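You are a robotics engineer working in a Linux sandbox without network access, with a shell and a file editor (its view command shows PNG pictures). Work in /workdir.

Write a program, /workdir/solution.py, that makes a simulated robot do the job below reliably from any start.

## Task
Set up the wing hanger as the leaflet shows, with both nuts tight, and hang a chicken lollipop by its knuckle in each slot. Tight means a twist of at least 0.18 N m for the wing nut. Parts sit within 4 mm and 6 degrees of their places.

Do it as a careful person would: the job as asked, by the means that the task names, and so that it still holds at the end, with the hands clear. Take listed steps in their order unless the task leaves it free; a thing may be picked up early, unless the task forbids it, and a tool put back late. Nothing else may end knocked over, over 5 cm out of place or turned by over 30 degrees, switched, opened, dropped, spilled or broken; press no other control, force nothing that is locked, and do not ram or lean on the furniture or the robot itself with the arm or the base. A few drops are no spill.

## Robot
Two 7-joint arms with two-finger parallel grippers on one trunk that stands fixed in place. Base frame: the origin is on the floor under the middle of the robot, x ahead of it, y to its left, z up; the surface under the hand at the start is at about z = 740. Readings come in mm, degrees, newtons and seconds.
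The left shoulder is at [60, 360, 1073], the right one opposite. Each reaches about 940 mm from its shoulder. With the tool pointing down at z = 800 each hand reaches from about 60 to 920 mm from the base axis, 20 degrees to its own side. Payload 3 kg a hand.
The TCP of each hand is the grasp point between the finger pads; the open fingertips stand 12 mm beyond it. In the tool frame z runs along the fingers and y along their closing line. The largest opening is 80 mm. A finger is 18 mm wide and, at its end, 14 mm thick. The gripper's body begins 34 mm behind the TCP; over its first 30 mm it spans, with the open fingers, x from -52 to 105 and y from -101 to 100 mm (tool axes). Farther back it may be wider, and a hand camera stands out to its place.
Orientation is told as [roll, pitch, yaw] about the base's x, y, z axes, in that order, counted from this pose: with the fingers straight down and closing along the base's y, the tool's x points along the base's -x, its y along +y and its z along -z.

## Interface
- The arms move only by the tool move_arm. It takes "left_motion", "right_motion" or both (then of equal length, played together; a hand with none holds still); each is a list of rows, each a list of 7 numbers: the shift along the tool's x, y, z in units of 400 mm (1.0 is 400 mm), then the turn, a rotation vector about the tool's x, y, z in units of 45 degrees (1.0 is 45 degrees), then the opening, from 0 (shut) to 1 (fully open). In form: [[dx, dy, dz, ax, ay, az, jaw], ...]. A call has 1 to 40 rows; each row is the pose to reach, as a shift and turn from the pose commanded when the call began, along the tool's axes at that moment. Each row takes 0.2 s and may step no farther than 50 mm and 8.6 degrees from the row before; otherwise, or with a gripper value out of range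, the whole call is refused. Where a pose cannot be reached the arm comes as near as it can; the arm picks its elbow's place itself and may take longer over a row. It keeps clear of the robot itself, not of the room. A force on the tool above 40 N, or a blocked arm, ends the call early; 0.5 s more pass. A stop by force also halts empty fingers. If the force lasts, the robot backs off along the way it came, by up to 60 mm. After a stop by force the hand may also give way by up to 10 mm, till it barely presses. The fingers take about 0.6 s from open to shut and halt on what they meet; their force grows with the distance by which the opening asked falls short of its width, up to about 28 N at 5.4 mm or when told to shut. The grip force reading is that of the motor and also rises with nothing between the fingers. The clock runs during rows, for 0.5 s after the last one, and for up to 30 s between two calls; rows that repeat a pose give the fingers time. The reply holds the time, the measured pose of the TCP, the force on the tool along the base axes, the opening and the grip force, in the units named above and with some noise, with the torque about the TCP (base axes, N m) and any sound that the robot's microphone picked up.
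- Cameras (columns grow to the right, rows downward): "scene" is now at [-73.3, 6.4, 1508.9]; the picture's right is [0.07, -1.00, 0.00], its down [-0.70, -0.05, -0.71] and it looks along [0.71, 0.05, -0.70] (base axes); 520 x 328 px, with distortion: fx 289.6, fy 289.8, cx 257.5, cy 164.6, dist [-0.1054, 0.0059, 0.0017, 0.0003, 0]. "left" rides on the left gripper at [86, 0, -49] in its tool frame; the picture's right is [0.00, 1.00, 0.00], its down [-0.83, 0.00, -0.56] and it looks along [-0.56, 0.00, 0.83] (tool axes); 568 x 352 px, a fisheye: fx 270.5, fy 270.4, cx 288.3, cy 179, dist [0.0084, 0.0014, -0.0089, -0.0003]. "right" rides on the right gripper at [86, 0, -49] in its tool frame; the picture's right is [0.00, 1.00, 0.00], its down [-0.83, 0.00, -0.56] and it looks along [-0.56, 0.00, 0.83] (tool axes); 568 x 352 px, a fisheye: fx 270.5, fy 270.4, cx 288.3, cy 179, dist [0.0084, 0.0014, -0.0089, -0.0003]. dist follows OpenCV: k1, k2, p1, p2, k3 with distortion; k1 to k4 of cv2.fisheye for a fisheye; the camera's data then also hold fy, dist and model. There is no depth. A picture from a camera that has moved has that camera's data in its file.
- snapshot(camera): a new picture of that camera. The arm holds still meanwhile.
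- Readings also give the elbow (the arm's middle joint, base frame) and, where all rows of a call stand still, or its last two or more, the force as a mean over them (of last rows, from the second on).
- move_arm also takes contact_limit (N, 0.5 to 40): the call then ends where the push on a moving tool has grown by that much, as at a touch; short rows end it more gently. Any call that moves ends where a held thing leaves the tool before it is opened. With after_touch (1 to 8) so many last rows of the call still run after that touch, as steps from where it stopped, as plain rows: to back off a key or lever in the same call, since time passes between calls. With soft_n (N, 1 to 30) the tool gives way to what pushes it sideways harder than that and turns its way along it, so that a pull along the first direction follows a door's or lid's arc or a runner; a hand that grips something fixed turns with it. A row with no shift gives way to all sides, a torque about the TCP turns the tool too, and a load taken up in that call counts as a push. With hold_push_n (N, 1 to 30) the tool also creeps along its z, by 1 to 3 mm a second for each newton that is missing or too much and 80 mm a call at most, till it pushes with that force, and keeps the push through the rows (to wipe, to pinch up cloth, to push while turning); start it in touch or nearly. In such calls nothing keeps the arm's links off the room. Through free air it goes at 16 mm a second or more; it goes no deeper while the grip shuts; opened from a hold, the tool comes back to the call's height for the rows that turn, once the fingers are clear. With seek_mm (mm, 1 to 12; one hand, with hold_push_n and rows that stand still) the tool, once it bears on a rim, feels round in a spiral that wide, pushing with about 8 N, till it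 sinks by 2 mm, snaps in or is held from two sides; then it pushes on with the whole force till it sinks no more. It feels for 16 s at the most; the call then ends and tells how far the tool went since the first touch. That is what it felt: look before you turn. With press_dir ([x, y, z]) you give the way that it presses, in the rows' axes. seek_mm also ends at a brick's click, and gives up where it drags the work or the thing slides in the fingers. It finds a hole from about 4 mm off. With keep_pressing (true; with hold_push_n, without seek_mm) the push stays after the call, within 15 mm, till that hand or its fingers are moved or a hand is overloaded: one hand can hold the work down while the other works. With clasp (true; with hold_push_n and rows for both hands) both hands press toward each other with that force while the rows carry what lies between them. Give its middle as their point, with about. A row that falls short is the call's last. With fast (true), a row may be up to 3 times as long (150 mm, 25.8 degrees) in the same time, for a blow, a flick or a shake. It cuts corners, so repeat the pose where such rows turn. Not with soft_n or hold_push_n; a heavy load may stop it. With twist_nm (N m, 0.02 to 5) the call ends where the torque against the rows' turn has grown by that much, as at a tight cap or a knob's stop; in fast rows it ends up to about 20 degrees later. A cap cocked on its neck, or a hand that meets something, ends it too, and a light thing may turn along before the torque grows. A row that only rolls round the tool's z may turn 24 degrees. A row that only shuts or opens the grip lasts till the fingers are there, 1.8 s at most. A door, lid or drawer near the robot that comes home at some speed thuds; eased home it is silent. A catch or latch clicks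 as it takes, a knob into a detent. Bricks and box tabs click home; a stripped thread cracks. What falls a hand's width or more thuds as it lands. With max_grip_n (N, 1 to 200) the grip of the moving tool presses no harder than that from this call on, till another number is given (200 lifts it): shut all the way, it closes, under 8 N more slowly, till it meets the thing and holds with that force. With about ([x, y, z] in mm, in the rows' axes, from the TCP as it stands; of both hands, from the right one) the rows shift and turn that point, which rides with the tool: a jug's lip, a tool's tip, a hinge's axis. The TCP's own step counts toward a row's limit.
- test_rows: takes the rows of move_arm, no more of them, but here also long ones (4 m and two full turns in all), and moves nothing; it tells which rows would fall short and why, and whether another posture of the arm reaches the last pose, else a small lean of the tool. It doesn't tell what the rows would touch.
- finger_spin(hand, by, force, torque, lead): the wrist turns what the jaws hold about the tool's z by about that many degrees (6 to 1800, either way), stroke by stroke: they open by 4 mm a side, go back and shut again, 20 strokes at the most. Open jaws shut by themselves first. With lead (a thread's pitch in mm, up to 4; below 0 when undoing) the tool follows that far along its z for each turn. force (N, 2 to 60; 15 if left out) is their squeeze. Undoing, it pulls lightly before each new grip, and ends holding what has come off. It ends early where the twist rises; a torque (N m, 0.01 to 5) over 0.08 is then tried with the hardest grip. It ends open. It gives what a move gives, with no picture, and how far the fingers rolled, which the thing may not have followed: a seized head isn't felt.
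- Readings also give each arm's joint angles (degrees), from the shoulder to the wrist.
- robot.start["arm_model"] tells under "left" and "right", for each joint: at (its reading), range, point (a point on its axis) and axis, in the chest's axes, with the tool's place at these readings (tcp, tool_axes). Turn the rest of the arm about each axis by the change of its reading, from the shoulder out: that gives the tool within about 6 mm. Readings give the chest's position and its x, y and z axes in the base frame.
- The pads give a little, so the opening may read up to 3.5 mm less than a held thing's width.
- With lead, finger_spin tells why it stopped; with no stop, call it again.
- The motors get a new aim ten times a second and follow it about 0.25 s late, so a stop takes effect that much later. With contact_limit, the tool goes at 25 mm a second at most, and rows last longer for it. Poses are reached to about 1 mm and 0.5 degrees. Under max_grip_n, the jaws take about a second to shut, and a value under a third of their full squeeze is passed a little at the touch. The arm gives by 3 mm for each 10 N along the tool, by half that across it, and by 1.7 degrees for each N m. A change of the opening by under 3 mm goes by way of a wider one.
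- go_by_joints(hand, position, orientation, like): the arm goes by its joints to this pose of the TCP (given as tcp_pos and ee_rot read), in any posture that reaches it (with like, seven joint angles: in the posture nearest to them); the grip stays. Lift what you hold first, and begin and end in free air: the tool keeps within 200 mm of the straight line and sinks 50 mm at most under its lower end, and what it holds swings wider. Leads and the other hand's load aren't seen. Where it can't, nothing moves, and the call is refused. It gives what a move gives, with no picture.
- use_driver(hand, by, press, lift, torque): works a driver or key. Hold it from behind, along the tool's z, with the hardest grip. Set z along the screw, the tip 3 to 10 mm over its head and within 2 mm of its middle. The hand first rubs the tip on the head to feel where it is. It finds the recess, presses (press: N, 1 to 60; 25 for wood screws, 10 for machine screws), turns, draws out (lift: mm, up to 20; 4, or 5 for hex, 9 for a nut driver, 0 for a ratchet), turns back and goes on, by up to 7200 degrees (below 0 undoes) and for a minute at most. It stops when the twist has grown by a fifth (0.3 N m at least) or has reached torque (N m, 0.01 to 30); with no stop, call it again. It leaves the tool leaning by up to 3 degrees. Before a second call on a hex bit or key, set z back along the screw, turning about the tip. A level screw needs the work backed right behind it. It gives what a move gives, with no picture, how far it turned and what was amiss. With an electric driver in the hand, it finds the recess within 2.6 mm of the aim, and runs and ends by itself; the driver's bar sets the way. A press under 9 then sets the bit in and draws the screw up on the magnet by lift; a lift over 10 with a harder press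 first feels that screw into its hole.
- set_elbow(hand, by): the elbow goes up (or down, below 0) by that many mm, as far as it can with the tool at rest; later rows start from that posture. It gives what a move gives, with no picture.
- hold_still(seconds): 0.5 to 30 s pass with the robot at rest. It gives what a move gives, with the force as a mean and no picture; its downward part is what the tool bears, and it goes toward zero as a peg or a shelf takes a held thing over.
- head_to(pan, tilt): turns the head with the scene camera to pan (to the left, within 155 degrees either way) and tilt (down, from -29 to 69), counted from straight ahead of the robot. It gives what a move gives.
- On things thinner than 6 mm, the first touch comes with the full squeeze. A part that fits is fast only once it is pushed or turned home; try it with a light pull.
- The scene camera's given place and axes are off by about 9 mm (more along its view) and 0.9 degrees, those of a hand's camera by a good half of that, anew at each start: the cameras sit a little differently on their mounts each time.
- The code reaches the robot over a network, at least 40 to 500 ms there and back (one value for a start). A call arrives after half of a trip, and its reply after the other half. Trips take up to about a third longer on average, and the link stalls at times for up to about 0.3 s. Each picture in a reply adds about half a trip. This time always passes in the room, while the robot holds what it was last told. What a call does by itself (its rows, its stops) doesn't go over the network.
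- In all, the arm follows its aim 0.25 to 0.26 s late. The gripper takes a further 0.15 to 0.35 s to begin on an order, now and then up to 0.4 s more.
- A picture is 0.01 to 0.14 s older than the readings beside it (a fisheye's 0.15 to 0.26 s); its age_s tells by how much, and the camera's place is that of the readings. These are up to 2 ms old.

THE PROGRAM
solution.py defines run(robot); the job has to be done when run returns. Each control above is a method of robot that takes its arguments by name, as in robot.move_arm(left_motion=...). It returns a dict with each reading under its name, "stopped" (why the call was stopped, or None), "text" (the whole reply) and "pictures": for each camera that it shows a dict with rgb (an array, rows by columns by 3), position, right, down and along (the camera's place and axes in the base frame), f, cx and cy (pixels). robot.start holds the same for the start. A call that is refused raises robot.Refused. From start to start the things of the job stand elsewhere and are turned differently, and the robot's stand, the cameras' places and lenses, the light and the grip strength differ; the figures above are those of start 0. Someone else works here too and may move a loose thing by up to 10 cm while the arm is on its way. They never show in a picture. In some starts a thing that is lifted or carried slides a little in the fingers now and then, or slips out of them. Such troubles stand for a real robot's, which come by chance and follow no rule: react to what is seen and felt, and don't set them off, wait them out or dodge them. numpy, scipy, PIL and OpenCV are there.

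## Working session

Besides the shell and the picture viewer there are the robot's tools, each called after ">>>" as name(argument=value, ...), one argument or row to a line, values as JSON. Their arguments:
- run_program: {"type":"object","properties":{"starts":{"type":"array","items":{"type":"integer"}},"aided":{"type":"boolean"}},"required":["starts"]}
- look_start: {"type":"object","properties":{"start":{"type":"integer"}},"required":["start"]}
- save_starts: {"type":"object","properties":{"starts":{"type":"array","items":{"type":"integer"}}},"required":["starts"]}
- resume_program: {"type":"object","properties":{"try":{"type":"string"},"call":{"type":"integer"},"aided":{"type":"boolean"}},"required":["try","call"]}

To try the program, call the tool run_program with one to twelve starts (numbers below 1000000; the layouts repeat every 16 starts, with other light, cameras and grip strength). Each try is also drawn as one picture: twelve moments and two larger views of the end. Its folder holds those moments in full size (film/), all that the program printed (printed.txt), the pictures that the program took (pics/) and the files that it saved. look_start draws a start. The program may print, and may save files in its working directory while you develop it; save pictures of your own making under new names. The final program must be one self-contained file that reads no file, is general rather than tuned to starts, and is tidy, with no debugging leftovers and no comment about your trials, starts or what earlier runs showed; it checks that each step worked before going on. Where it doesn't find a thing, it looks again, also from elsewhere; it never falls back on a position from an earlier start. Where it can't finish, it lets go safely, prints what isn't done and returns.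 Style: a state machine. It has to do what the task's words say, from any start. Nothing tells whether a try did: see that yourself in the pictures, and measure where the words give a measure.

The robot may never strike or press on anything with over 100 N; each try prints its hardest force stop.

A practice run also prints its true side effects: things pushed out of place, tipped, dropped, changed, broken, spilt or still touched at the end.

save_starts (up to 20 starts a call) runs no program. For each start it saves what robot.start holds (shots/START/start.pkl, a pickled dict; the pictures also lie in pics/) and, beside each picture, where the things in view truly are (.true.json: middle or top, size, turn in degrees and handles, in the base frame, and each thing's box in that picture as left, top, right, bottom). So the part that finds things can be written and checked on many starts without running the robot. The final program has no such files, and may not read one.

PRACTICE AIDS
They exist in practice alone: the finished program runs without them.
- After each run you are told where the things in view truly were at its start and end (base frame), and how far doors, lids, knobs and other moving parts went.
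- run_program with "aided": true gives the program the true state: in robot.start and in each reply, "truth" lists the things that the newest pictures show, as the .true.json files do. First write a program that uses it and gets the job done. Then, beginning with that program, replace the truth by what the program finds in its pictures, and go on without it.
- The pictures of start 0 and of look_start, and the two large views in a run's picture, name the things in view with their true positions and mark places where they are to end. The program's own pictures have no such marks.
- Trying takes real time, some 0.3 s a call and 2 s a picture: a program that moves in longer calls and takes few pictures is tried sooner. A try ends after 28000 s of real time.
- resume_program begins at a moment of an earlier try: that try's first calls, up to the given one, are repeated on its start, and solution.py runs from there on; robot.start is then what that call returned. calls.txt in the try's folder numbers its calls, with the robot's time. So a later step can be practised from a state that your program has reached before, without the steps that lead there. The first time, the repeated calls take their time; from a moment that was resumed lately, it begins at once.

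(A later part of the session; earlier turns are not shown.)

>>> run_program(
  starts=[50,52,61,62],
  aided=true,
)

```text
start 50: the program ran to its end; ended at 1584 s after 948 calls; force stops 0; side effects: none; picture: runs/024_start50/film.png
truly, at the start (base frame, mm): hanger post middle [635.0, 175.0, 808.0], turned -90.0 degrees; hanger post middle [705.0, 175.0, 808.0], turned -90.0 degrees; slotted rail middle [522.0, -42.0, 761.0], turned 86.0 degrees; chicken lollipop middle [501.0, -444.0, 782.0], turned -100.0 degrees; chicken lollipop middle [605.0, -512.0, 754.0], turned -36.0 degrees; chicken lollipop middle [654.0, -350.0, 796.0], turned -90.0 degrees; chicken lollipop middle [902.0, -427.0, 754.0], turned -38.0 degrees; chicken lollipop middle [520.0, -280.0, 796.0], turned -90.0 degrees; chicken lollipop middle [587.0, -280.0, 796.0], turned -90.0 degrees; chicken lollipop middle [648.0, -222.0, 792.0], turned -172.0 degrees; chicken lollipop middle [706.0, -283.0, 796.0], turned 172.0 degrees; wing nut middle [514.0, 159.0, 760.0], turned -160.0 degrees; wing nut middle [461.0, 263.0, 760.0], turned 24.0 degrees; steel dish middle [620.0, -315.0, 756.0], turned -90.0 degrees; yellow prep board middle [620.0, -40.0, 755.0], turned -90.0 degrees; drip pan middle [680.0, -40.0, 766.0], turned -90.0 degrees
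truly, at the end (base frame, mm): hanger post middle [680.0, -164.0, 812.0], turned -93.0 degrees; hanger post middle [680.0, 86.0, 812.0], turned -94.0 degrees; slotted rail middle [679.0, -39.0, 865.0], turned 90.0 degrees; chicken lollipop middle [653.0, 30.0, 832.0], turned -103.0 degrees; chicken lollipop middle [410.0, -9.0, 743.0], turned -21.0 degrees; chicken lollipop middle [706.0, 29.0, 832.0], turned -90.0 degrees; chicken lollipop middle [950.0, -455.0, 754.0], turned 155.0 degrees; chicken lollipop middle [706.0, -16.0, 832.0], turned -90.0 degrees; chicken lollipop middle [706.0, -61.0, 832.0], turned -90.0 degrees; chicken lollipop middle [651.0, -16.0, 832.0], turned 158.0 degrees; chicken lollipop middle [705.0, -107.0, 832.0], turned 112.0 degrees; wing nut middle [680.0, 86.0, 868.0], turned -50.0 degrees; steel dish middle [620.0, -315.0, 756.0], turned -90.0 degrees
undone ['the lollipop in near slot 3', 'the lollipop in near slot 4'] setbacks 7

start 52: the program ran to its end; ended at 1225 s after 730 calls; force stops 0; side effects: none; picture: runs/024_start52/film.png
truly, at the start (base frame, mm): hanger post middle [685.0, 125.0, 808.0], turned -90.0 degrees; hanger post middle [755.0, 125.0, 808.0], turned -90.0 degrees; slotted rail middle [580.0, -50.0, 761.0], turned -90.0 degrees; chicken lollipop middle [575.0, -389.0, 796.0], turned 99.0 degrees; chicken lollipop middle [599.0, -555.0, 754.0], turned -5.0 degrees; chicken lollipop middle [716.0, -401.0, 796.0], turned 0.0 degrees; chicken lollipop middle [771.0, -400.0, 796.0], turned -90.0 degrees; chicken lollipop middle [490.0, -309.0, 782.0], turned 28.0 degrees; chicken lollipop middle [637.0, -330.0, 796.0], turned -90.0 degrees; chicken lollipop middle [704.0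, -330.0, 796.0], turned -90.0 degrees; chicken lollipop middle [771.0, -330.0, 796.0], turned -90.0 degrees; wing nut middle [538.0, 131.0, 760.0], turned -65.0 degrees; wing nut middle [583.0, 172.0, 760.0], turned 145.0 degrees; drip pan middle [730.0, -90.0, 766.0], turned -90.0 degrees; yellow prep board middle [670.0, -90.0, 755.0], turned -90.0 degrees; steel dish middle [670.0, -365.0, 756.0], turned -90.0 degrees
truly, at the end (base frame, mm): hanger post middle [730.0, -215.0, 812.0], turned -93.0 degrees; hanger post middle [730.0, 36.0, 812.0], turned -93.0 degrees; slotted rail middle [730.0, -89.0, 865.0], turned -90.0 degrees; chicken lollipop middle [702.0, -66.0, 832.0], turned 100.0 degrees; chicken lollipop middle [704.0, -159.0, 832.0], turned 142.0 degrees; chicken lollipop middle [756.0, -112.0, 832.0], turned 15.0 degrees; chicken lollipop middle [758.0, -67.0, 832.0], turned -105.0 degrees; chicken lollipop middle [703.0, -21.0, 832.0], turned 28.0 degrees; chicken lollipop middle [756.0, -20.0, 832.0], turned -89.0 degrees; chicken lollipop middle [756.0, -158.0, 832.0], turned -135.0 degrees; chicken lollipop middle [704.0, -113.0, 832.0], turned -30.0 degrees; wing nut middle [730.0, 36.0, 868.0], turned -48.0 degrees; wing nut middle [730.0, -215.0, 868.0], turned -179.0 degrees; steel dish middle [670.0, -365.0, 756.0], turned -90.0 degrees
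undone [] setbacks 2

start 61: the program ran to its end; ended at 1115 s after 692 calls; force stops 0; side effects: none; picture: runs/024_start61/film.png
truly, at the start (base frame, mm): hanger post middle [685.0, 175.0, 808.0], turned -90.0 degrees; hanger post middle [755.0, 175.0, 808.0], turned -90.0 degrees; slotted rail middle [580.0, 0.0, 761.0], turned -90.0 degrees; chicken lollipop middle [573.0, -370.0, 796.0], turned 146.0 degrees; chicken lollipop middle [573.0, -519.0, 754.0], turned -20.0 degrees; chicken lollipop middle [678.0, -410.0, 792.0], turned -55.0 degrees; chicken lollipop middle [778.0, -418.0, 792.0], turned -87.0 degrees; chicken lollipop middle [570.0, -280.0, 796.0], turned -90.0 degrees; chicken lollipop middle [636.0, -305.0, 796.0], turned -178.0 degrees; chicken lollipop middle [695.0, -344.0, 796.0], turned 106.0 degrees; chicken lollipop middle [788.0, -298.0, 796.0], turned -111.0 degrees; wing nut middle [559.0, 170.0, 760.0], turned -152.0 degrees; wing nut middle [619.0, 301.0, 760.0], turned 35.0 degrees; steel dish middle [670.0, -315.0, 756.0], turned -90.0 degrees; yellow prep board middle [670.0, -40.0, 755.0], turned -90.0 degrees; drip pan middle [730.0, -40.0, 766.0], turned -90.0 degrees
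truly, at the end (base frame, mm): hanger post middle [730.0, -165.0, 812.0], turned -93.0 degrees; hanger post middle [730.0, 86.0, 812.0], turned -93.0 degrees; slotted rail middle [729.0, -40.0, 865.0], turned -90.0 degrees; chicken lollipop middle [702.0, -17.0, 832.0], turned 146.0 degrees; chicken lollipop middle [702.0, -108.0, 832.0], turned -168.0 degrees; chicken lollipop middle [702.0, 30.0, 832.0], turned -55.0 degrees; chicken lollipop middle [701.0, -63.0, 832.0], turned -88.0 degrees; chicken lollipop middle [756.0, 30.0, 832.0], turned -60.0 degrees; chicken lollipop middle [755.0, -17.0, 832.0], turned -163.0 degrees; chicken lollipop middle [756.0, -63.0, 832.0], turned 91.0 degrees; chicken lollipop middle [755.0, -108.0, 832.0], turned -127.0 degrees; wing nut middle [729.0, -165.0, 868.0], turned -172.0 degrees; wing nut middle [730.0, 86.0, 868.0], turned -41.0 degrees; steel dish middle [670.0, -315.0, 756.0], turned -90.0 degrees
undone [] setbacks 0

start 62: the program ran to its end; ended at 795 s after 481 calls; force stops 0; side effects: none; picture: runs/024_start62/film.png
truly, at the start (base frame, mm): hanger post middle [635.0, 225.0, 808.0], turned -90.0 degrees; hanger post middle [705.0, 225.0, 808.0], turned -90.0 degrees; slotted rail middle [530.0, 50.0, 761.0], turned -90.0 degrees; chicken lollipop middle [503.0, -295.0, 796.0], turned 85.0 degrees; chicken lollipop middle [561.0, -367.0, 792.0], turned -112.0 degrees; chicken lollipop middle [667.0, -394.0, 782.0], turned -155.0 degrees; chicken lollipop middle [749.0, -358.0, 792.0], turned -34.0 degrees; chicken lollipop middle [512.0, -170.0, 792.0], turned -100.0 degrees; chicken lollipop middle [600.0, -272.0, 796.0], turned -178.0 degrees; chicken lollipop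 middle [654.0, -230.0, 796.0], turned -90.0 degrees; chicken lollipop middle [866.0, -235.0, 754.0], turned 93.0 degrees; wing nut middle [443.0, 223.0, 747.0], turned 89.0 degrees; wing nut middle [461.0, 373.0, 760.0], turned 110.0 degrees; steel dish middle [620.0, -265.0, 756.0], turned -90.0 degrees; yellow prep board middle [620.0, 10.0, 755.0], turned -90.0 degrees; drip pan middle [680.0, 10.0, 766.0], turned -90.0 degrees
truly, at the end (base frame, mm): hanger post middle [680.0, -115.0, 812.0], turned -94.0 degrees; hanger post middle [679.0, 135.0, 812.0], turned -90.0 degrees; slotted rail middle [679.0, 9.0, 865.0], turned -90.0 degrees; chicken lollipop middle [502.0, -295.0, 796.0], turned 85.0 degrees; chicken lollipop middle [667.0, -394.0, 782.0], turned -155.0 degrees; chicken lollipop middle [749.0, -358.0, 792.0], turned -34.0 degrees; chicken lollipop middle [512.0, -170.0, 792.0], turned -100.0 degrees; chicken lollipop middle [600.0, -272.0, 796.0], turned -178.0 degrees; chicken lollipop middle [654.0, -230.0, 796.0], turned -90.0 degrees; chicken lollipop middle [866.0, -235.0, 754.0], turned 93.0 degrees; wing nut middle [492.0, 225.0, 757.0], turned 114.0 degrees; wing nut middle [680.0, -115.0, 868.0], turned 121.0 degrees; yellow prep board middle [620.0, 10.0, 755.0], turned -90.0 degrees; drip pan middle [679.0, 10.0, 766.0], turned -90.0 degrees
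undone ['the left wing nut', 'the lollipop in far slot 1'] setbacks 40
```

```bash
cd /workdir; grep -n "" runs/024_start50/log.txt | grep -v "TOUCH\|hanger 2 moved\|hanger 1 moved\|in hand: *true" | cut -c1-230 | sed -n '1,12p;40,200p'
```

```text
1:0s [0] CALIBRATE  
2:  pan [680.2 -39.2 750.4] 0.01 ['[4.4 4.4 4.8 -0.3 -0.1 -0.1]', '[-0.2 0.2 1.0 0.1 -0.1 0.7]'] leaflet 1
3:87s [58] SURVEY  
4:   post [(-45, 215, 0.36), (24, 215, 0.31)]
5:   nut [(-219, 303, 0.54), (-165, 198, 0.52)]
6:   rail [(-158, -2, 0.73)]
7:   lollipop [(-23, -310, 1.07), (-30, -181, 1.03), (-93, -240, 1.01), (-160, -240, 1.01), (-179, -404, 0.96), (-69, -450, 1.03, 'L-107'), (204, -405, 1.02, 'L48'), (26, -243, 0.99)]
8:194s [92] EXAMINE the right post 
9:   score 0.37 err [-0.5 0.6 0.9] dyaw -1.0
10:204s [97] PICK  right  [634.5 175.6 838.4 -1.0 0.0 0.0] > [680.3 -164.2 842.4 0.0 0.0 0.0] cost 7
11:221s [106] INSTALL  
15:237s [116] CHECK  
54:568s [302] INSTALL  
58:579s [310] TIGHTEN  
59:   [359] 681s l [680.3, 85.7, 883.8] [0.0, -0.1, -25.8] F [-0.9, 1.2, -0.5] T [-0.05, 0.0, 0.01] gap 3.6 Ey 277.2 >> ['stopped in row 6 (left hand): the torque grew by the amount ']
60:   twist 0.30
61:701s [374] CHECK  
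63:   at nut like 0.27 miss [0.2 0.4 -0.3] true [-0.4 0.0 -0.4] tilt 0
64:708s [380] EXAMINE the lollipop in far slot 1 
65:   score 1.05 err [0.3 0.7 0.3]
66:723s [389] PICK  right  [654.3 -349.3 833.3 -0.0 -12.0 0.0] > [707.4 29.9 869.4 -0.1 -12.0 0.0] cost 14
67:743s [398] INSTALL  
71:763s [410] CHECK  
73:   at lollipop like 0.45 miss [0.6 -0.4 0.1] true [0.1 -1.0 -0.4] tilt 0
74:767s [414] EXAMINE the lollipop in far slot 2 
75:   score 1.04 err [-0.4 0.9 0.9]
76:774s [419] PICK  right  [519.6 -279.1 833.9 0.0 0.0 0.0] > [705.9 -16.0 869.4 -0.0 0.0 0.0] cost 11
77:793s [428] INSTALL  
81:811s [440] CHECK  
83:   at lollipop like 0.42 miss [-0.4 0.1 0.0] true [-0.3 -0.2 -0.4] tilt 0
84:815s [444] EXAMINE the lollipop in far slot 3 
85:   score 1.06 err [-0.6 0.8 0.5]
86:821s [448] PICK  right  [586.4 -279.2 833.5 0.1 0.0 0.0] > [706.3 -61.8 869.4 -0.0 0.0 0.0] cost 10
87:842s [459] INSTALL  
91:858s [470] CHECK  
93:   at lollipop like 0.44 miss [-0.1 1.0 0.0] true [0.0 0.8 -0.4] tilt 0
94:863s [474] EXAMINE the lollipop in far slot 4 
95:   score 1.01 err [1.4 0.5 -0.8]
96:868s [478] PICK  right  [707.4 -282.5 832.2 60.2 0.0 0.0] > [705.9 -107.8 869.4 -0.1 0.0 0.0] cost 10
97:888s [488] INSTALL  
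101:905s [499] CHECK  
103:   at lollipop like 0.43 miss [-0.0 1.0 -0.1] true [-1.1 0.8 -0.4] tilt 0
104:908s [503] EXAMINE the lollipop in near slot 1 
105:   score 0.99 err [-0.2 0.5 0.9]
106:920s [512] PICK  right  [500.8 -443.5 819.9 0.0 0.0 0.0] > [652.2 30.3 869.4 -0.1 0.0 0.0] cost 12
107:940s [523] INSTALL  
111:960s [536] CHECK  
113:   at lollipop like 0.53 miss [0.6 0.3 0.7] true [1.0 -0.4 -0.4] tilt 0
114:963s [540] EXAMINE the lollipop in near slot 2 
115:   score 1.03 err [0.2 0.8 0.6]
116:968s [544] PICK  right  [648.2 -221.2 829.6 45.0 -24.0 -0.0] > [652.0 -15.6 869.4 15.0 -24.0 -0.0] cost 15
117:988s [556] INSTALL  
121:1005s [568] CHECK  
123:   at lollipop like 0.60 miss [-0.0 0.5 0.3] true [-0.6 -0.4 -0.4] tilt 0
124:1010s [573] EXAMINE the lollipop in near slot 3 
125:   score 0.93 err [0.5 0.7 -0.3] tilt 99/99
126:1022s [580] PICK  right lay [613.5 -490.1 761.7 69.4 0.0 0.0] > [539.0 20.7 773.1 0.0 0.0 0.0] cost 23
127:1044s [589] SET_DOWN  
129:1062s [599] EXAMINE the lollipop in near slot 3 
130:   score 1.06 err [1.0 1.0 0.8] tilt 96/98
131:1070s [604] PICK  right stand [483.2 23.6 761.0 -1.1 -19.7 0.0] > [510.2 20.7 825.4 -90.0 77.0 0.0] cost 4
133:1090s [612] SET_DOWN  
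134:the lollipop in near slot 3: the lollipop slipped out
135:1092s [613] RECOVER  
136:   [614] 1093s r [482.5, 24.3, 896.9] [0.1, -19.8, -1.3] F [0.2, -0.2, 0.6] T [0.02, -0.04, 0.04] gap 0.2 Ey -239.7 >> ['stopped in row 1 (right hand): the held thing left the tool;']
137:1113s [629] EXAMINE the lollipop in near slot 3 
138:   score 1.04 err [0.2 0.3 -0.1] tilt 97/99
139:1133s [639] PICK  right lay [887.1 -443.8 761.1 33.5 -24.0 0.0] > [510.2 -8.2 772.3 75.0 -24.0 -0.0] cost 41
141:   [649] 1157s r [887.4, -444.1, 821.4] [0.0, -24.3, 33.6] F [1.4, 0.3, 0.4] T [-0.02, 0.01, 0.0] gap 0.1 Ey -426.5 >> ['stopped in row 5 (right hand): the held thing left the tool;']
142:the lollipop in near slot 3: the right arm stopped: stopped in row 5 (right hand): the held thing left the tool; the commanded pose is now the measured one
143:1157s [649] RECOVER  
144:1167s [657] SEARCH the lollipop in near slot 3 
145:the lollipop in near slot 3: no lollipop is to be found within reach
146:1258s [718] RECOVER  
147:1262s [721] SEARCH the lollipop in near slot 3 
148:the lollipop in near slot 3: no lollipop is to be found within reach
149:1334s [772] RECOVER  
150:1338s [775] SEARCH the lollipop in near slot 4 
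151:the lollipop in near slot 4: no lollipop is to be found within reach
152:1414s [826] RECOVER  
153:1418s [829] SEARCH the lollipop in near slot 4 
154:the lollipop in near slot 4: no lollipop is to be found within reach
155:1495s [886] RECOVER  
156:1499s [889] SEARCH the lollipop in near slot 4 
157:the lollipop in near slot 4: no lollipop is to be found within reach
158:1575s [942] RECOVER  
159:1579s [945] FINISH  
160:Not done: the lollipop in near slot 3, the lollipop in near slot 4
161:END 1584s calls 948 pics 210 setbacks 7
```

```bash
cd /workdir; grep -n "" runs/024_start62/log.txt | cut -c1-250 | sed -n '1,12p;55,130p'
```

```text
1:0s [0] CALIBRATE  
2:  pan [679.9 9.7 750.5] -0.07 ['[0.2 -2.7 4.0 -0.1 0.0 -0.3]', '[-2.1 -1.1 2.6 -0.3 -0.6 0.1]'] leaflet 1
3:89s [60] SURVEY  
4:   post [(-45, 215, 0.42), (24, 214, 0.38)]
5:   nut [(-235, 211, 0.49, 'L177'), (-219, 363, 0.49)]
6:   rail [(-150, 39, 0.74)]
7:   lollipop [(-78, -281, 1.09), (-26, -239, 1.06), (-13, -402, 1.0), (-118, -376, 0.96), (-167, -179, 0.96), (-177, -305, 1.09), (69, -367, 1.0), (161, -246, 0.93, 'L2')]
8:198s [94] EXAMINE the right post 
9:   score 0.48 err [0.0 -0.4 1.0] dyaw -0.1
10:215s [102] PICK  left  [635.0 224.6 838.5 -0.1 0.0 0.0] > [679.7 -115.3 842.5 -0.1 0.0 0.0] cost 7
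11:234s [113] INSTALL  
12:   hanger 1 moved [0.4 0.1] -0.1  pan err [0.2 -0.1]
55:568s [309] EXAMINE the left wing nut 
56:   score 0.55 err [0.3 -0.9 0.9] tilt 91/96
57:576s [314] PICK  left stand [439.3 222.3 747.8 -2.1 4.5 0.0] > [510.1 230.0 770.5 90.0 58.0 0.0] cost 15
58:   [323] 599s l [440.2, 224.9, 752.9] [0.0, 4.4, -2.1] F [0.0, 0.6, 0.1] T [0.0, -0.02, -0.02] gap 47.7 Ey 282.4 >> ['stopped in row 5 (left hand): TOUCH; cmd now lies on the row']
59:603s [326] SET_DOWN  
60:   [332] 615s l [509.8, 230.4, 770.2] [0.2, 57.9, 90.2] F [-0.4, -0.7, 0.0] T [-0.01, -0.05, 0.03] gap 30.3 Ey 363.5 >> ['stopped in row 11 (left hand): TOUCH; cmd now lies on the ro']
61:619s [335] EXAMINE the left wing nut 
62:   score 0.65 err [1.0 -0.2 -0.2] tilt 93/96
63:628s [342] PICK  right stand [508.6 210.8 756.6 97.9 2.8 0.0] > [510.3 350.0 770.5 -90.0 58.0 0.0] cost 11
64:   [354] 652s r [510.6, 210.1, 762.7] [-0.1, 2.9, 98.0] F [0.6, -0.8, 0.4] T [0.01, -0.02, 0.01] gap 47.8 Ey -128.9 >> ['stopped in row 4 (right hand): TOUCH; cmd now lies on the ro']
65:657s [357] SET_DOWN  
66:   [359] 660s r [509.2, 240.6, 861.9] [0.2, 15.2, 56.1] F [0.5, 0.6, -0.3] T [-0.01, -0.01, -0.01] gap 30.3 Ey -96.2 >> ['right hand out of reach, approached as far as the arm can: row 6 (row 6: the arm is stretched; short by 3.0 mm and 3.0 degree
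67:   [360] 661s r [509.6, 240.6, 862.4] [0.2, 15.1, 55.6] F [0.4, 0.7, 0.0] T [0.03, 0.01, -0.01] gap 30.3 Ey -97.3 >> ['right hand out of reach, approached as far as the arm can: row 1 (row 1: the arm is stretched; short by 7.0 mm and 7.0 degrees)'
68:the left wing nut: the right arm stopped: out of reach
69:661s [360] RECOVER  
70:664s [362] SET_DOWN  
71:   [363] 665s r [507.8, 238.2, 919.6] [0.2, 15.0, 55.6] F [-0.2, 0.4, -0.2] T [-0.01, 0.0, 0.02] gap 30.3 Ey -98.4 >> ['right hand out of reach, approached as far as the arm can: row 1 (row 1: the arm is stretched; short by 10.0 mm and 8.0 degrees
72:the left wing nut: the right arm stopped: out of reach
73:665s [363] RECOVER  
74:667s [365] SET_DOWN  
75:   [366] 668s r [507.8, 238.3, 920.7] [0.2, 15.0, 54.6] F [0.0, -0.3, -0.9] T [0.01, 0.0, 0.02] gap 30.3 Ey -100.8 >> ['right hand out of reach, approached as far as the arm can: row 1 (row 1: the arm is stretched; short by 5.0 mm and 7.0 degrees)
76:the left wing nut: the right arm stopped: out of reach
77:668s [366] RECOVER  
78:670s [368] SET_DOWN  
79:   [369] 671s r [506.9, 237.7, 919.7] [0.2, 15.3, 54.1] F [0.0, -1.2, -0.9] T [-0.01, 0.01, 0.01] gap 30.3 Ey -99.5 >> ['right hand out of reach, approached as far as the arm can: row 1 (row 1: the arm is stretched; short by 6.0 mm and 7.0 degrees
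80:the left wing nut: the right arm stopped: out of reach
81:671s [369] RECOVER  
82:673s [371] SET_DOWN  
83:   [372] 674s r [506.9, 236.8, 921.2] [0.2, 15.4, 53.1] F [0.0, 0.0, 0.0] T [0.01, -0.01, 0.0] gap 30.3 Ey -100.2 >> ['right hand out of reach, approached as far as the arm can: row 1 (row 1: the arm is stretched; short by 7.0 mm and 7.0 degrees)'
84:the left wing nut: the right arm stopped: out of reach
85:674s [372] RECOVER  
86:676s [374] SET_DOWN  
87:   [375] 677s r [505.9, 237.3, 919.5] [0.2, 15.5, 52.3] F [-0.1, -0.4, -1.2] T [-0.01, -0.01, 0.01] gap 30.3 Ey -102.3 >> ['right hand out of reach, approached as far as the arm can: row 1 (row 1: the arm is stretched; short by 5.0 mm and 7.0 degr
88:the left wing nut: the right arm stopped: out of reach
89:677s [375] RECOVER  
90:679s [377] SET_DOWN  
91:   [378] 680s r [505.8, 236.4, 921.5] [0.6, 15.6, 51.9] F [-0.5, 0.0, -0.3] T [0.02, 0.0, -0.02] gap 30.3 Ey -98.7 >> ['right hand out of reach, approached as far as the arm can: row 1 (row 1: the arm is stretched; short by 7.0 mm and 7.0 degrees)
92:the left wing nut: the right arm stopped: out of reach
93:680s [378] RECOVER  
94:682s [380] SET_DOWN  
95:   [381] 683s r [505.4, 235.9, 921.4] [0.4, 15.8, 51.4] F [0.7, 0.1, 0.5] T [0.02, 0.03, 0.02] gap 30.3 Ey -99.8 >> ['right hand out of reach, approached as far as the arm can: row 1 (row 1: the arm is stretched; short by 7.0 mm and 7.0 degrees)']
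96:the left wing nut: the right arm stopped: out of reach
97:683s [381] RECOVER  
98:685s [383] SET_DOWN  
99:   [384] 686s r [504.7, 236.1, 920.5] [0.4, 15.8, 50.4] F [-0.6, -1.2, 0.4] T [-0.01, 0.0, -0.01] gap 30.3 Ey -100.3 >> ['right hand out of reach, approached as far as the arm can: row 1 (row 1: the arm is stretched; short by 6.0 mm and 7.0 degree
100:the left wing nut: the right arm stopped: out of reach
101:686s [384] RECOVER  
102:688s [386] SET_DOWN  
103:   [387] 689s r [503.6, 235.6, 919.5] [0.3, 16.2, 49.6] F [0.0, -0.2, 0.6] T [0.03, -0.03, 0.0] gap 30.3 Ey -102.8 >> ['right hand out of reach, approached as far as the arm can: row 1 (row 1: the arm is stretched; short by 7.0 mm and 7.0 degrees
104:the left wing nut: the right arm stopped: out of reach
105:689s [387] RECOVER  
106:691s [389] SET_DOWN  
107:   [390] 692s r [503.7, 234.6, 919.7] [0.4, 16.4, 48.6] F [-0.2, 0.3, -0.6] T [-0.03, 0.0, 0.0] gap 30.3 Ey -103.3 >> ['right hand out of reach, approached as far as the arm can: row 1 (row 1: the arm is stretched; short by 8.0 mm and 7.0 degrees
108:the left wing nut: the right arm stopped: out of reach
109:692s [390] RECOVER  
110:694s [392] SET_DOWN  
111:   [393] 695s r [503.5, 234.3, 920.8] [0.3, 16.5, 48.0] F [-0.1, 1.0, -0.3] T [-0.03, 0.05, -0.05] gap 30.3 Ey -102.0 >> ['right hand out of reach, approached as far as the arm can: row 1 (row 1: the arm is stretched; short by 5.0 mm and 7.0 degr
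112:the left wing nut: the right arm stopped: out of reach
113:695s [393] RECOVER  
114:697s [395] SET_DOWN  
115:   [396] 698s r [503.0, 234.0, 920.5] [0.3, 16.6, 47.5] F [-0.1, -0.4, -0.3] T [-0.03, 0.0, -0.01] gap 30.3 Ey -101.2 >> ['right hand out of reach, approached as far as the arm can: row 1 (row 1: the arm is stretched; short by 7.0 mm and 7.0 degr
116:the left wing nut: the right arm stopped: out of reach
117:698s [396] RECOVER  
118:701s [398] SET_DOWN  
119:   [399] 702s r [502.9, 233.7, 920.4] [0.3, 16.8, 47.0] F [-0.1, 0.6, -0.4] T [0.01, 0.03, 0.01] gap 30.3 Ey -103.0 >> ['right hand out of reach, approached as far as the arm can: row 1 (row 1: the arm is stretched; short by 7.0 mm and 7.0 degree
120:the left wing nut: the right arm stopped: out of reach
121:702s [399] RECOVER  
122:704s [401] SET_DOWN  
123:   [402] 704s r [502.0, 232.7, 920.5] [0.3, 17.0, 46.2] F [0.0, -0.3, -0.3] T [-0.01, 0.02, 0.01] gap 30.3 Ey -105.2 >> ['right hand out of reach, approached as far as the arm can: row 1 (row 1: the arm is stretched; short by 6.0 mm and 7.0 degre
124:the left wing nut: the right arm stopped: out of reach
125:704s [402] RECOVER  
126:706s [404] SET_DOWN  
127:   [405] 708s r [501.5, 233.0, 919.5] [0.7, 17.4, 45.3] F [-0.1, 0.6, -0.4] T [0.0, 0.02, -0.01] gap 30.3 Ey -105.3 >> ['right hand out of reach, approached as far as the arm can: row 1 (row 1: the arm is stretched; short by 7.0 mm and 7.0 degree
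128:the left wing nut: the right arm stopped: out of reach
129:708s [405] RECOVER  
130:710s [407] SET_DOWN  
```

View /workdir/runs/024_start50/film.png

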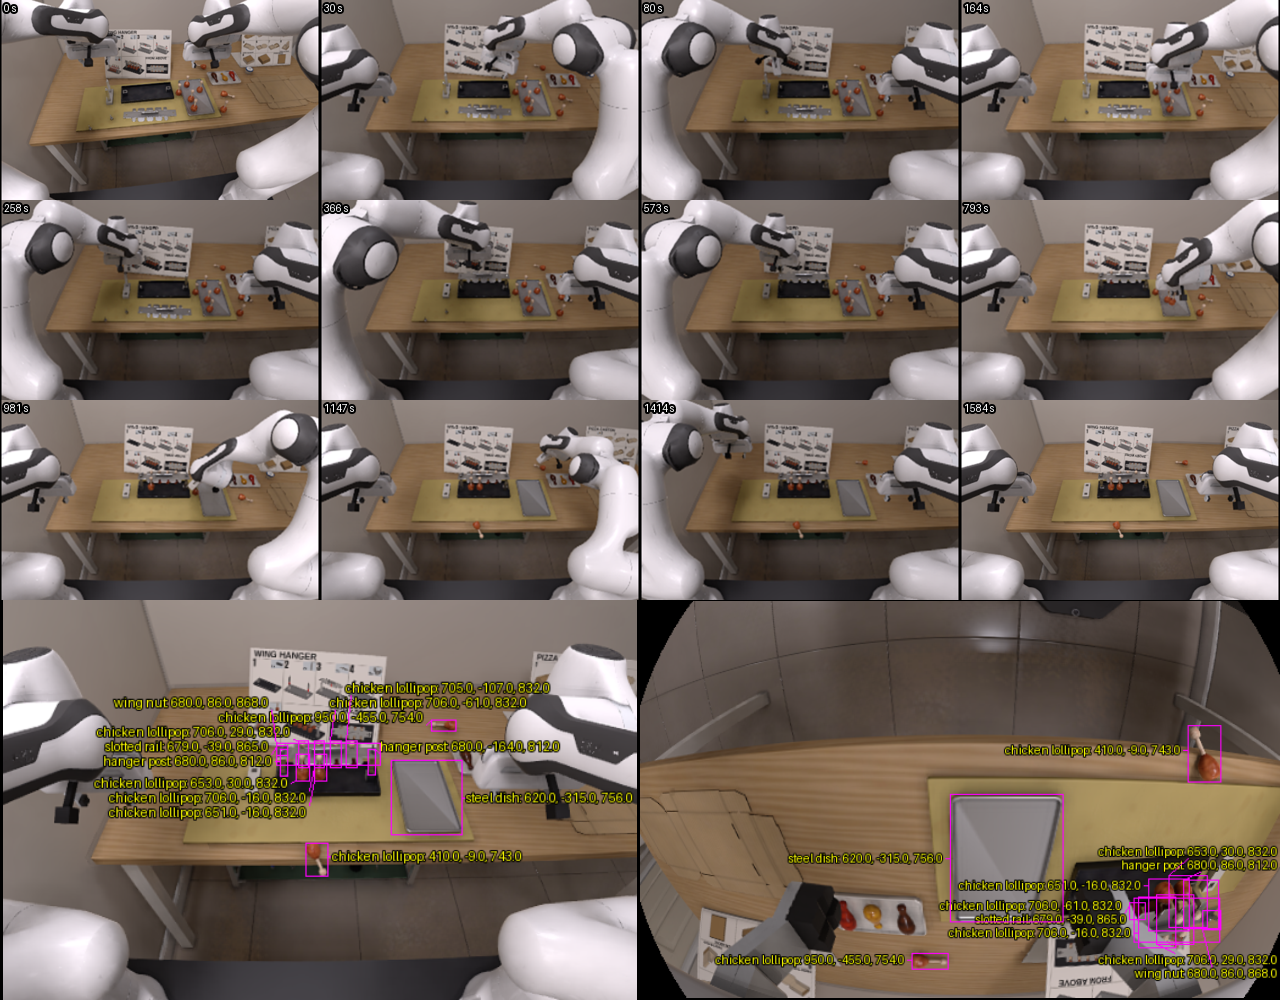

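```bash
cd /workdir; cat dev/d3.py; sed -n '124,145p' runs/024_start50/log.txt | cut -c1-260; sed -n '600,616p;640,652p' runs/024_start50/joints.txt | cut -c1-120; grep -n "the \(left\|right\|rail\|lollipop\).*:" -B6 runs/024_start52/log.txt | cut -c1-220
```

```text
import sys,glob,time,pickle,os; sys.path[:0]=['/workdir/dev']
from sol import *
src=open('/workdir/dev/d2.py').read().split('\n',2)[2]; exec(src)
def tagged(S,key): return [d for d in S if d['tag'].startswith(key)]
1010s [573] EXAMINE the lollipop in near slot 3 
   score 0.93 err [0.5 0.7 -0.3] tilt 99/99
1022s [580] PICK  right lay [613.5 -490.1 761.7 69.4 0.0 0.0] > [539.0 20.7 773.1 0.0 0.0 0.0] cost 23
1044s [589] SET_DOWN  
   [596] 1058s r [539.7, 21.7, 771.8] [-0.2, 0.1, 0.3] F [0.2, -1.1, 0.9] T [0.02, 0.01, -0.02] gap 34.5 Ey -205.4 >> ['stopped in row 12 (right hand): TOUCH; cmd now lies on the r']
1062s [599] EXAMINE the lollipop in near slot 3 
   score 1.06 err [1.0 1.0 0.8] tilt 96/98
1070s [604] PICK  right stand [483.2 23.6 761.0 -1.1 -19.7 0.0] > [510.2 20.7 825.4 -90.0 77.0 0.0] cost 4
   [609] 1086s r [483.4, 24.1, 764.6] [0.0, -19.8, -1.3] F [-0.2, 0.6, 0.8] T [-0.02, -0.04, 0.02] gap 35.4 Ey -159.4 >> ['stopped in row 5 (right hand): TOUCH; cmd now lies on the ro']
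1090s [612] SET_DOWN  
the lollipop in near slot 3: the lollipop slipped out
1092s [613] RECOVER  
   [614] 1093s r [482.5, 24.3, 896.9] [0.1, -19.8, -1.3] F [0.2, -0.2, 0.6] T [0.02, -0.04, 0.04] gap 0.2 Ey -239.7 >> ['stopped in row 1 (right hand): the held thing left the tool;']
1113s [629] EXAMINE the lollipop in near slot 3 
   score 1.04 err [0.2 0.3 -0.1] tilt 97/99
1133s [639] PICK  right lay [887.1 -443.8 761.1 33.5 -24.0 0.0] > [510.2 -8.2 772.3 75.0 -24.0 -0.0] cost 41
   [646] 1152s r [887.6, -443.6, 763.3] [0.0, -23.8, 33.7] F [0.2, -0.1, 0.5] T [-0.04, 0.03, -0.02] gap 54.1 Ey -424.1 >> ['stopped in row 6 (right hand): TOUCH; cmd now lies on the ro']
   [649] 1157s r [887.4, -444.1, 821.4] [0.0, -24.3, 33.6] F [1.4, 0.3, 0.4] T [-0.02, 0.01, 0.0] gap 0.1 Ey -426.5 >> ['stopped in row 5 (right hand): the held thing left the tool;']
the lollipop in near slot 3: the right arm stopped: stopped in row 5 (right hand): the held thing left the tool; the commanded pose is now the measured one
1157s [649] RECOVER  
1167s [657] SEARCH the lollipop in near slot 3 
the lollipop in near slot 3: no lollipop is to be found within reach
736 search r 514.6 -177.5 939.5 0.0 9.9 0.0 E 165.2 -323.2 1380.1 J 14.2 5.5 6.7 131.1 3.7 52.8 18.4
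738 search r 734.5 -178.2 939.8 0.2 0.0 -0.2 E 297.8 -305.7 1287.9 J 12.5 33.9 3.2 89.5 -2.3 56.7 16.2
740 search r 734.9 -262.7 940.7 0.2 0.0 -0.2 E 288.8 -329.0 1300.4 J 6.7 30.9 1.8 94.4 -1.4 54.7 8.8
742 search r 624.6 -153.0 940.1 -0.2 4.7 -0.2 E 235.8 -305.8 1342.5 J 14.6 20.0 5.6 110.9 -0.6 53.6 20.5
743 search r 514.3 -42.6 940.2 -0.1 9.7 -0.1 E 199.5 -282.4 1357.8 J 22.3 14.8 11.7 118.4 2.9 55.2 32.1
745 GBJ1294.4 r 514.5 -42.5 940.6 -0.1 10.1 0.0 E 197.3 -276.5 1356.4 J 29.7 14.7 3.9 118.1 5.5 55.8 30.2
746 search r 515.6 41.0 940.8 0.0 10.1 -0.1 E 214.2 -242.0 1335.5 J 33.9 22.5 6.4 106.4 4.6 59.0 37.4
748 search r 726.0 35.4 940.2 0.2 0.1 -0.2 E 315.7 -207.8 1203.6 J 30.7 51.5 0.0 59.1 -0.2 69.6 30.6
750 search r 726.3 -47.2 939.7 0.2 0.1 -0.2 E 304.3 -244.9 1254.8 J 25.6 41.4 -0.6 76.7 0.3 62.0 24.8
752 search r 629.4 -179.4 998.2 0.2 0.0 -0.1 E 203.4 -312.3 1361.9 J 20.1 12.7 -2.5 113.1 0.5 54.1 17.1
753 search r 484.9 -375.7 1039.6 0.3 -0.1 0.0 E 35.8 -377.8 1399.2 J 9.7 -19.5 -11.4 144.0 -4.7 55.2 1.3
754 GBJ1310.2 r 484.8 -374.8 1040.2 0.2 0.0 -0.2 E 37.5 -362.5 1400.0 J 0.6 -19.1 -2.4 143.9 -1.2 55.2 -1.3
755 search r 345.3 -373.8 1040.1 0.2 0.0 -0.2 E -123.0 -361.5 1342.9 J -0.4 -48.8 -2.2 165.0 -2.1 63.8 -1.2
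756 search l 515.3 262.3 941.5 0.1 10.0 0.1 E 149.8 344.5 1387.4 J 3.1 1.9 8.4 135.3 2.0 52.7 10.3
758 search l 514.7 177.0 941.6 0.0 10.0 0.1 E 169.1 326.7 1380.2 J 8.1 5.5 12.8 130.8 2.8 53.3 19.2
760 GBJ1318.6 l 514.9 177.5 940.9 0.0 10.0 0.1 E 162.8 320.9 1380.7 J 18.7 5.4 2.2 130.9 4.1 53.2 18.2
761 search l 736.2 177.0 940.4 0.0 0.0 -0.1 E 297.0 292.6 1287.5 J 15.4 34.2 -0.3 89.0 0.3 56.8 14.9
799 search r 536.9 -80.6 940.0 0.0 9.9 0.1 E 206.4 -290.6 1355.9 J 22.4 14.6 6.9 118.4 3.9 55.8 26.9
801 search r 536.6 3.8 941.0 -0.1 9.9 0.1 E 222.7 -261.1 1336.6 J 27.3 21.6 9.3 108.1 2.9 58.6 34.6
803 search r 748.3 -1.1 940.5 -0.1 -0.1 -0.1 E 327.5 -228.8 1202.9 J 25.2 51.9 4.1 58.5 -3.5 69.7 29.0
805 search r 748.5 -84.7 940.4 0.0 -0.1 0.0 E 321.2 -265.7 1251.3 J 19.3 42.5 3.6 74.9 -2.8 62.6 23.2
807 search r 642.4 -200.7 998.4 0.0 -0.1 0.0 E 211.3 -321.7 1359.6 J 12.9 13.7 2.5 111.8 -0.8 54.5 15.9
808 search r 485.6 -374.9 1040.0 0.0 -0.1 0.0 E 34.4 -370.6 1397.9 J 3.9 -19.0 -5.7 143.8 -2.3 55.1 -0.2
809 search r 346.2 -374.4 1039.4 -0.1 -0.2 -0.1 E -124.6 -381.2 1344.1 J 3.0 -48.8 -5.8 165.1 -4.9 63.5 1.4
810 search l 454.5 288.8 983.1 0.1 5.9 0.2 E 56.6 361.5 1401.3 J 11.9 -15.1 -1.9 148.1 0.5 52.8 9.8
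811 search l 536.9 223.2 939.5 0.2 9.9 0.2 E 171.7 332.1 1380.7 J 14.5 6.6 0.8 129.5 2.9 53.6 13.6
813 search l 538.3 138.0 940.7 0.2 9.9 0.2 E 187.5 307.0 1368.3 J 19.1 10.9 4.8 123.5 3.6 54.9 21.8
815 search l 757.1 139.1 940.9 -0.1 0.1 0.0 E 315.6 281.3 1261.6 J 16.4 40.3 1.5 78.5 -1.1 61.3 18.1
817 search l 757.5 222.1 940.4 -0.1 0.1 0.0 E 310.1 312.5 1281.1 J 10.8 36.3 0.5 85.4 -0.3 58.4 11.3
819 search l 537.1 336.5 940.2 -0.1 10.0 -0.1 E 164.0 353.7 1385.7 J 4.5 3.9 -1.8 132.9 0.8 53.2 2.0
35-336s [193] CHECK  
36-   hanger 2 kept 0.3 rail err [-0.2 -1.0]  pan err [-0.2 0.0]
37-   at rail like 0.55 miss [-0.4 0.6 0.4] true [0.2 1.0 -0.4] tilt 0
38-342s [198] EXAMINE the right wing nut 
39-   score 0.46 err [0.6 0.0 -0.2] dyaw 1.5
40-362s [203] PICK  right  [538.6 131.0 773.3 116.5 0.0 0.0] > [730.4 -215.0 881.9 32.2 0.0 0.0] cost 12
41:the right wing nut: the fingers missed the nut
--
138-   at lollipop like 0.54 miss [1.1 -1.0 0.7] true [1.0 -0.3 -0.4] tilt 0
139-1083s [636] EXAMINE the lollipop in near slot 4 
140-   score 0.97 err [1.2 0.8 -0.3] tilt 99/99
141-1091s [641] PICK  right lay [600.4 -531.6 761.4 89.6 0.0 0.0] > [588.3 -30.2 772.5 0.2 0.0 0.0] cost 22
142-1112s [652] SET_DOWN  
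143-   [658] 1122s r [588.9, -30.1, 796.6] [0.3, -0.2, 0.4] F [0.4, 0.3, 1.0] T [0.02, 0.01, 0.0] gap 0.0 Ey -232.1 >> ['stopped in row 7 (right hand): the held thing left the tool;']
144:the lollipop in near slot 4: the right arm stopped: stopped in row 7 (right hand): the held thing left the tool; the commanded pose is now the measured one
```

```bash
cd /workdir; for f in runs/*/log.txt; do n=$(grep -c "PICK" $f); l=$(grep -c "PICK.* lay " $f); s=$(grep -c "PICK.* stand " $f); k=$(grep -c "^   \[.*left the tool" $f); echo -n "$(echo $f | cut -d/ -f2):$n/$l/$s/$k "; done; echo; grep -H "^   \[.*left the tool" runs/*/log.txt | cut -c1-150; for f in $(grep -l "left the tool" runs/*/log.txt); do echo $f; grep -n "PICK\|^   \[.*left the tool" $f | grep -B1 "left the tool" | grep PICK | cut -c1-140; done
```

```text
013_start0:0/0/0/0 013_start11:0/0/0/0 013_start14:0/0/0/0 013_start4:0/0/0/0 013_start7:0/0/0/0 013_start8:0/0/0/0 013_start9:0/0/0/0 014_start11:0/0/0/0 014_start4:0/0/0/0 015_start16:0/0/0/0 015_start18:0/0/0/0 015_start19:0/0/0/0 015_start21:0/0/0/0 015_start25:0/0/0/0 015_start26:0/0/0/0 015_start30:0/0/0/0 015_start31:0/0/0/0 016_start16:0/0/0/0 016_start18:0/0/0/0 016_start19:0/0/0/0 016_start21:0/0/0/0 016_start25:0/0/0/0 016_start26:0/0/0/0 016_start30:0/0/0/0 016_start31:0/0/0/0 017_start16:5/0/0/0 017_start18:5/0/0/0 017_start8:5/0/0/0 018_start16:19/0/1/0 018_start18:9/0/0/0 018_start31:14/0/1/1 018_start8:14/0/0/0 019_start33:4/0/0/0 019_start34:7/1/6/0 019_start35:2/0/0/0 019_start36:0/0/0/0 019_start37:1/1/0/0 019_start38:2/0/0/0 019_start40:2/0/0/0 019_start42:1/1/0/0 019_start44:3/2/1/1 019_start45:2/1/1/0 019_start46:1/1/0/0 019_start47:2/1/1/0 020_start15:0/0/0/0 021_start34:0/0/0/0 022_start34:2/1/1/0 023_start36:0/0/0/0 024_start50:14/2/1/2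 024_start52:16/1/1/1 024_start61:15/1/1/0 024_start62:6/0/2/0 
runs/018_start31/log.txt:   [514] 961s r [653.6, -199.8, 891.1] [-0.2, -0.4, -0.2] F [-1.2, -0.4, 0.8] T [-0.02, -0.04, 0.03] gap 0.0 >> ['stopped in 
runs/019_start44/log.txt:   [76] 176s r [490.7, 121.7, 871.7] [0.0, -11.8, 29.7] F [0.6, 4.4, 0.1] T [-0.28, -0.09, -0.04] gap 0.0 >> ['stopped in row
runs/024_start50/log.txt:   [614] 1093s r [482.5, 24.3, 896.9] [0.1, -19.8, -1.3] F [0.2, -0.2, 0.6] T [0.02, -0.04, 0.04] gap 0.2 Ey -239.7 >> ['stop
runs/024_start50/log.txt:   [649] 1157s r [887.4, -444.1, 821.4] [0.0, -24.3, 33.6] F [1.4, 0.3, 0.4] T [-0.02, 0.01, 0.0] gap 0.1 Ey -426.5 >> ['stop
runs/024_start52/log.txt:   [658] 1122s r [588.9, -30.1, 796.6] [0.3, -0.2, 0.4] F [0.4, 0.3, 1.0] T [0.02, 0.01, 0.0] gap 0.0 Ey -232.1 >> ['stopped 
runs/018_start31/log.txt
130:940s [499] PICK  right  [653.5 -199.6 833.4 -0.0 0.0 0.0] > [651.8 134.4 870.2 0.0 0.0 0.0] cost 12
runs/019_start44/log.txt
11:155s [68] PICK  right lay [537.5 -404.8 760.3 110.4 -12.0 0.0] > [474.6 310.2 772.0 -0.0 -12.0 -0.0] cost 37
runs/024_start50/log.txt
131:1070s [604] PICK  right stand [483.2 23.6 761.0 -1.1 -19.7 0.0] > [510.2 20.7 825.4 -90.0 77.0 0.0] cost 4
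139:1133s [639] PICK  right lay [887.1 -443.8 761.1 33.5 -24.0 0.0] > [510.2 -8.2 772.3 75.0 -24.0 -0.0] cost 41
runs/024_start52/log.txt
141:1091s [641] PICK  right lay [600.4 -531.6 761.4 89.6 0.0 0.0] > [588.3 -30.2 772.5 0.2 0.0 0.0] cost 22
```

```bash
cd /workdir; cat dev/d2.py | head -60; grep -H -A4 "PICK.* stand " runs/*/log.txt | grep -A4 "58.0 0.0" | grep -v "SET_DOWN\|^--" | cut -c6-170 | head -60; ls runs/024_start50; head -c 600 runs/024_start50/calls.txt
```

```text
import sys,glob,time,pickle,os; sys.path[:0]=['/workdir/src','/workdir/dev']
from p4 import *
from rec import shots
from PIL import Image, ImageDraw
np.set_printoptions(precision=1,suppress=True,linewidth=200)
def sheet(ims,out,cols=5):
    ims=[Image.fromarray(i) if isinstance(i,np.ndarray) else i for i in ims]
    w=max(i.width for i in ims); h=max(i.height for i in ims); W=Image.new('RGB',(w*cols,h*((len(ims)+cols-1)//cols)))
    for k,i in enumerate(ims): W.paste(i,((k%cols)*w,(k//cols)*h))
    W.save('/workdir/v/'+out)
def mk(d): return View(d) if d['cam']=='scene' else View(d,d['mount'],d['pose'],d['gap'])
def draw(v,items=(),centre=None,r=None,size=360,label=''):
    if centre is None: M=np.array([[-1.,0,v.size[0]-1],[0,-1,v.size[1]-1]])*size/360; wh=tuple((v.size*size/360).astype(int))
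    else:
        u=v.project(np.array(centre[:3],float)); k=size/2/(r*v.focal[0]/np.linalg.norm(np.array(centre[:3])-v.eye))
        M=np.array([[-k,0,size/2+u[0]*k],[0,-k,size/2+u[1]*k]]); wh=(size,size)
    if not v.fisheye: M=-M; M[:,2]+=wh
    im=Image.fromarray(cv2.warpAffine(np.clip(v.rgb*1.25,0,255).astype(np.uint8),M,wh,flags=cv2.INTER_CUBIC)); D=ImageDraw.Draw(im)
    for (shape,pose),col in zip(items,[(0,255,0),(255,0,255),(0,255,255),(0,0,255)]*19):
        if pose is None: continue
        p,uv,n,s=contour(shape,v,pose)
        for q in uv@M[:,:2].T+M[:,2]: D.ellipse([q[0]-.7,q[1]-.7,q[0]+.7,q[1]+.7],fill=col)
    D.text((2,2),label,fill=(255,255,0)); return im
def tr(d,name,near=None):
    o=[t for t in d['truth'] if name in t['name']]
    if near is None: return o
    return min(o,key=lambda t:np.linalg.norm(np.array(t['centre'])[:len(near)]-near)) if o else None
def panof(S): return np.mean([t['centre'] for t in tr(S[0],'hanger post')],0)+[10,-215,-58]
def runs(p): return sorted(glob.glob('/workdir/runs/%s_*'%p))
def pairs(S,key):
    D=[d for d in S if d['tag'].startswith(key)]; return list(zip(D[::2],D[1::2]))
def scatter(pts,label,size=400):
    im=Image.new('RGB',(size,size),'white'); D=ImageDraw.Draw(im); X=np.array([p[:2] for p in pts],float); lo,hi=X.min(0),X.max(0)
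    f=lambda p:(30+(p[0]-lo[0])/(hi[0]-lo[0])*(size-45),size-25-(p[1]-lo[1])/(hi[1]-lo[1])*(size-45))
    for k in range(6):
        v=lo+(hi-lo)*k/5; x,y=f(v); D.line([x,15,x,size-20],fill='#eee'); D.line([25,y,size,y],fill='#eee'); D.text((x-10,size-15),'%.2f'%v[0],fill='black'); D.text((0,y-5),'%.2f'%v[1],fill='black')
    for p in pts: x,y=f(p); D.ellipse([x-2,y-2,x+2,y+2],fill=p[2])
    D.text((40,2),label,fill='black'); return im
018_start16/log.txt:742s [372] PICK  left stand [616.0 462.5 746.8 -90.5 -0.0 0.0] > [595.3 399.9 770.2 90.0 58.0 0.0] cost 4
018_start16/log.txt-   [378] 756s l [615.6, 463.0, 752.3] [-0.1, -0.3, -90.8] F [-1.5, 0.4, 0.6] T [0.03, -0.01, 0.0] gap 48.2 >> ['stopped in row 4 (left hand): TOU
018_start16/log.txt-   [384] 771s l [594.7, 399.6, 769.1] [-0.3, 58.1, 90.1] F [-0.4, 0.0, 0.7] T [-0.03, 0.0, 0.0] gap 30.2 >> ['stopped in row 12 (left hand): TOUC
018_start16/log.txt-776s [387] EXAMINE the left wing nut 
018_start31/log.txt:521s [254] PICK  left stand [544.2 510.2 748.0 -94.5 1.1 0.0] > [545.1 450.8 770.7 90.0 58.0 0.0] cost 4
018_start31/log.txt-   [262] 537s l [544.7, 511.1, 752.5] [0.0, 1.2, -94.4] F [-0.2, -0.1, -0.5] T [0.0, 0.0, 0.04] gap 48.1 >> ['stopped in row 4 (left hand): TOUCH
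018_start31/log.txt-   [268] 553s l [544.1, 450.7, 769.7] [0.2, 57.9, 90.0] F [-0.1, -0.7, 0.2] T [0.0, -0.01, 0.03] gap 30.0 >> ['stopped in row 11 (left hand): TOU
018_start31/log.txt-558s [271] EXAMINE the left wing nut 
024_start62/log.txt:576s [314] PICK  left stand [439.3 222.3 747.8 -2.1 4.5 0.0] > [510.1 230.0 770.5 90.0 58.0 0.0] cost 15
024_start62/log.txt-   [323] 599s l [440.2, 224.9, 752.9] [0.0, 4.4, -2.1] F [0.0, 0.6, 0.1] T [0.0, -0.02, -0.02] gap 47.7 Ey 282.4 >> ['stopped in row 5 (left hand
024_start62/log.txt-   [332] 615s l [509.8, 230.4, 770.2] [0.2, 57.9, 90.2] F [-0.4, -0.7, 0.0] T [-0.01, -0.05, 0.03] gap 30.3 Ey 363.5 >> ['stopped in row 11 (left
024_start62/log.txt-619s [335] EXAMINE the left wing nut 
024_start62/log.txt:628s [342] PICK  right stand [508.6 210.8 756.6 97.9 2.8 0.0] > [510.3 350.0 770.5 -90.0 58.0 0.0] cost 11
024_start62/log.txt-   [354] 652s r [510.6, 210.1, 762.7] [-0.1, 2.9, 98.0] F [0.6, -0.8, 0.4] T [0.01, -0.02, 0.01] gap 47.8 Ey -128.9 >> ['stopped in row 4 (right 
024_start62/log.txt-   [359] 660s r [509.2, 240.6, 861.9] [0.2, 15.2, 56.1] F [0.5, 0.6, -0.3] T [-0.01, -0.01, -0.01] gap 30.3 Ey -96.2 >> ['right hand out of reach
024_start62/log.txt-   [360] 661s r [509.6, 240.6, 862.4] [0.2, 15.1, 55.6] F [0.4, 0.7, 0.0] T [0.03, 0.01, -0.01] gap 30.3 Ey -97.3 >> ['right hand out of reach, a
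calls.txt
film
film.png
joints.txt
log.txt
pics
printed.txt
shots00.pkl
shots01.pkl
shots02.pkl
shots03.pkl
shots04.pkl
solution.py
1 1.7 s move_arm
2 4.0 s move_arm
3 5.5 s move_arm
4 7.0 s move_arm
5 8.6 s move_arm
6 9.8 s head_to
7 11.7 s move_arm
8 11.9 s snapshot
9 16.9 s move_arm
10 18.1 s go_by_joints
11 20.2 s move_arm
12 20.4 s snapshot
13 23.5 s move_arm
14 23.7 s snapshot
15 25.4 s move_arm
16 27.3 s move_arm
17 27.6 s snapshot
18 29.4 s move_arm
19 31.6 s move_arm
20 31.8 s snapshot
21 34.3 s move_arm
22 34.5 s snapshot
23 36.8 s move_arm
24 37.0 s snapshot
25 38.5 s go_by_joints
26 39.7 s go_by_joints
27 41.4 s move_arm
28 43.4 s move_arm
29 43.6 s snapshot
30 46.0 s move_arm
31 47.7 s move_arm
32 49.2 s move_
```

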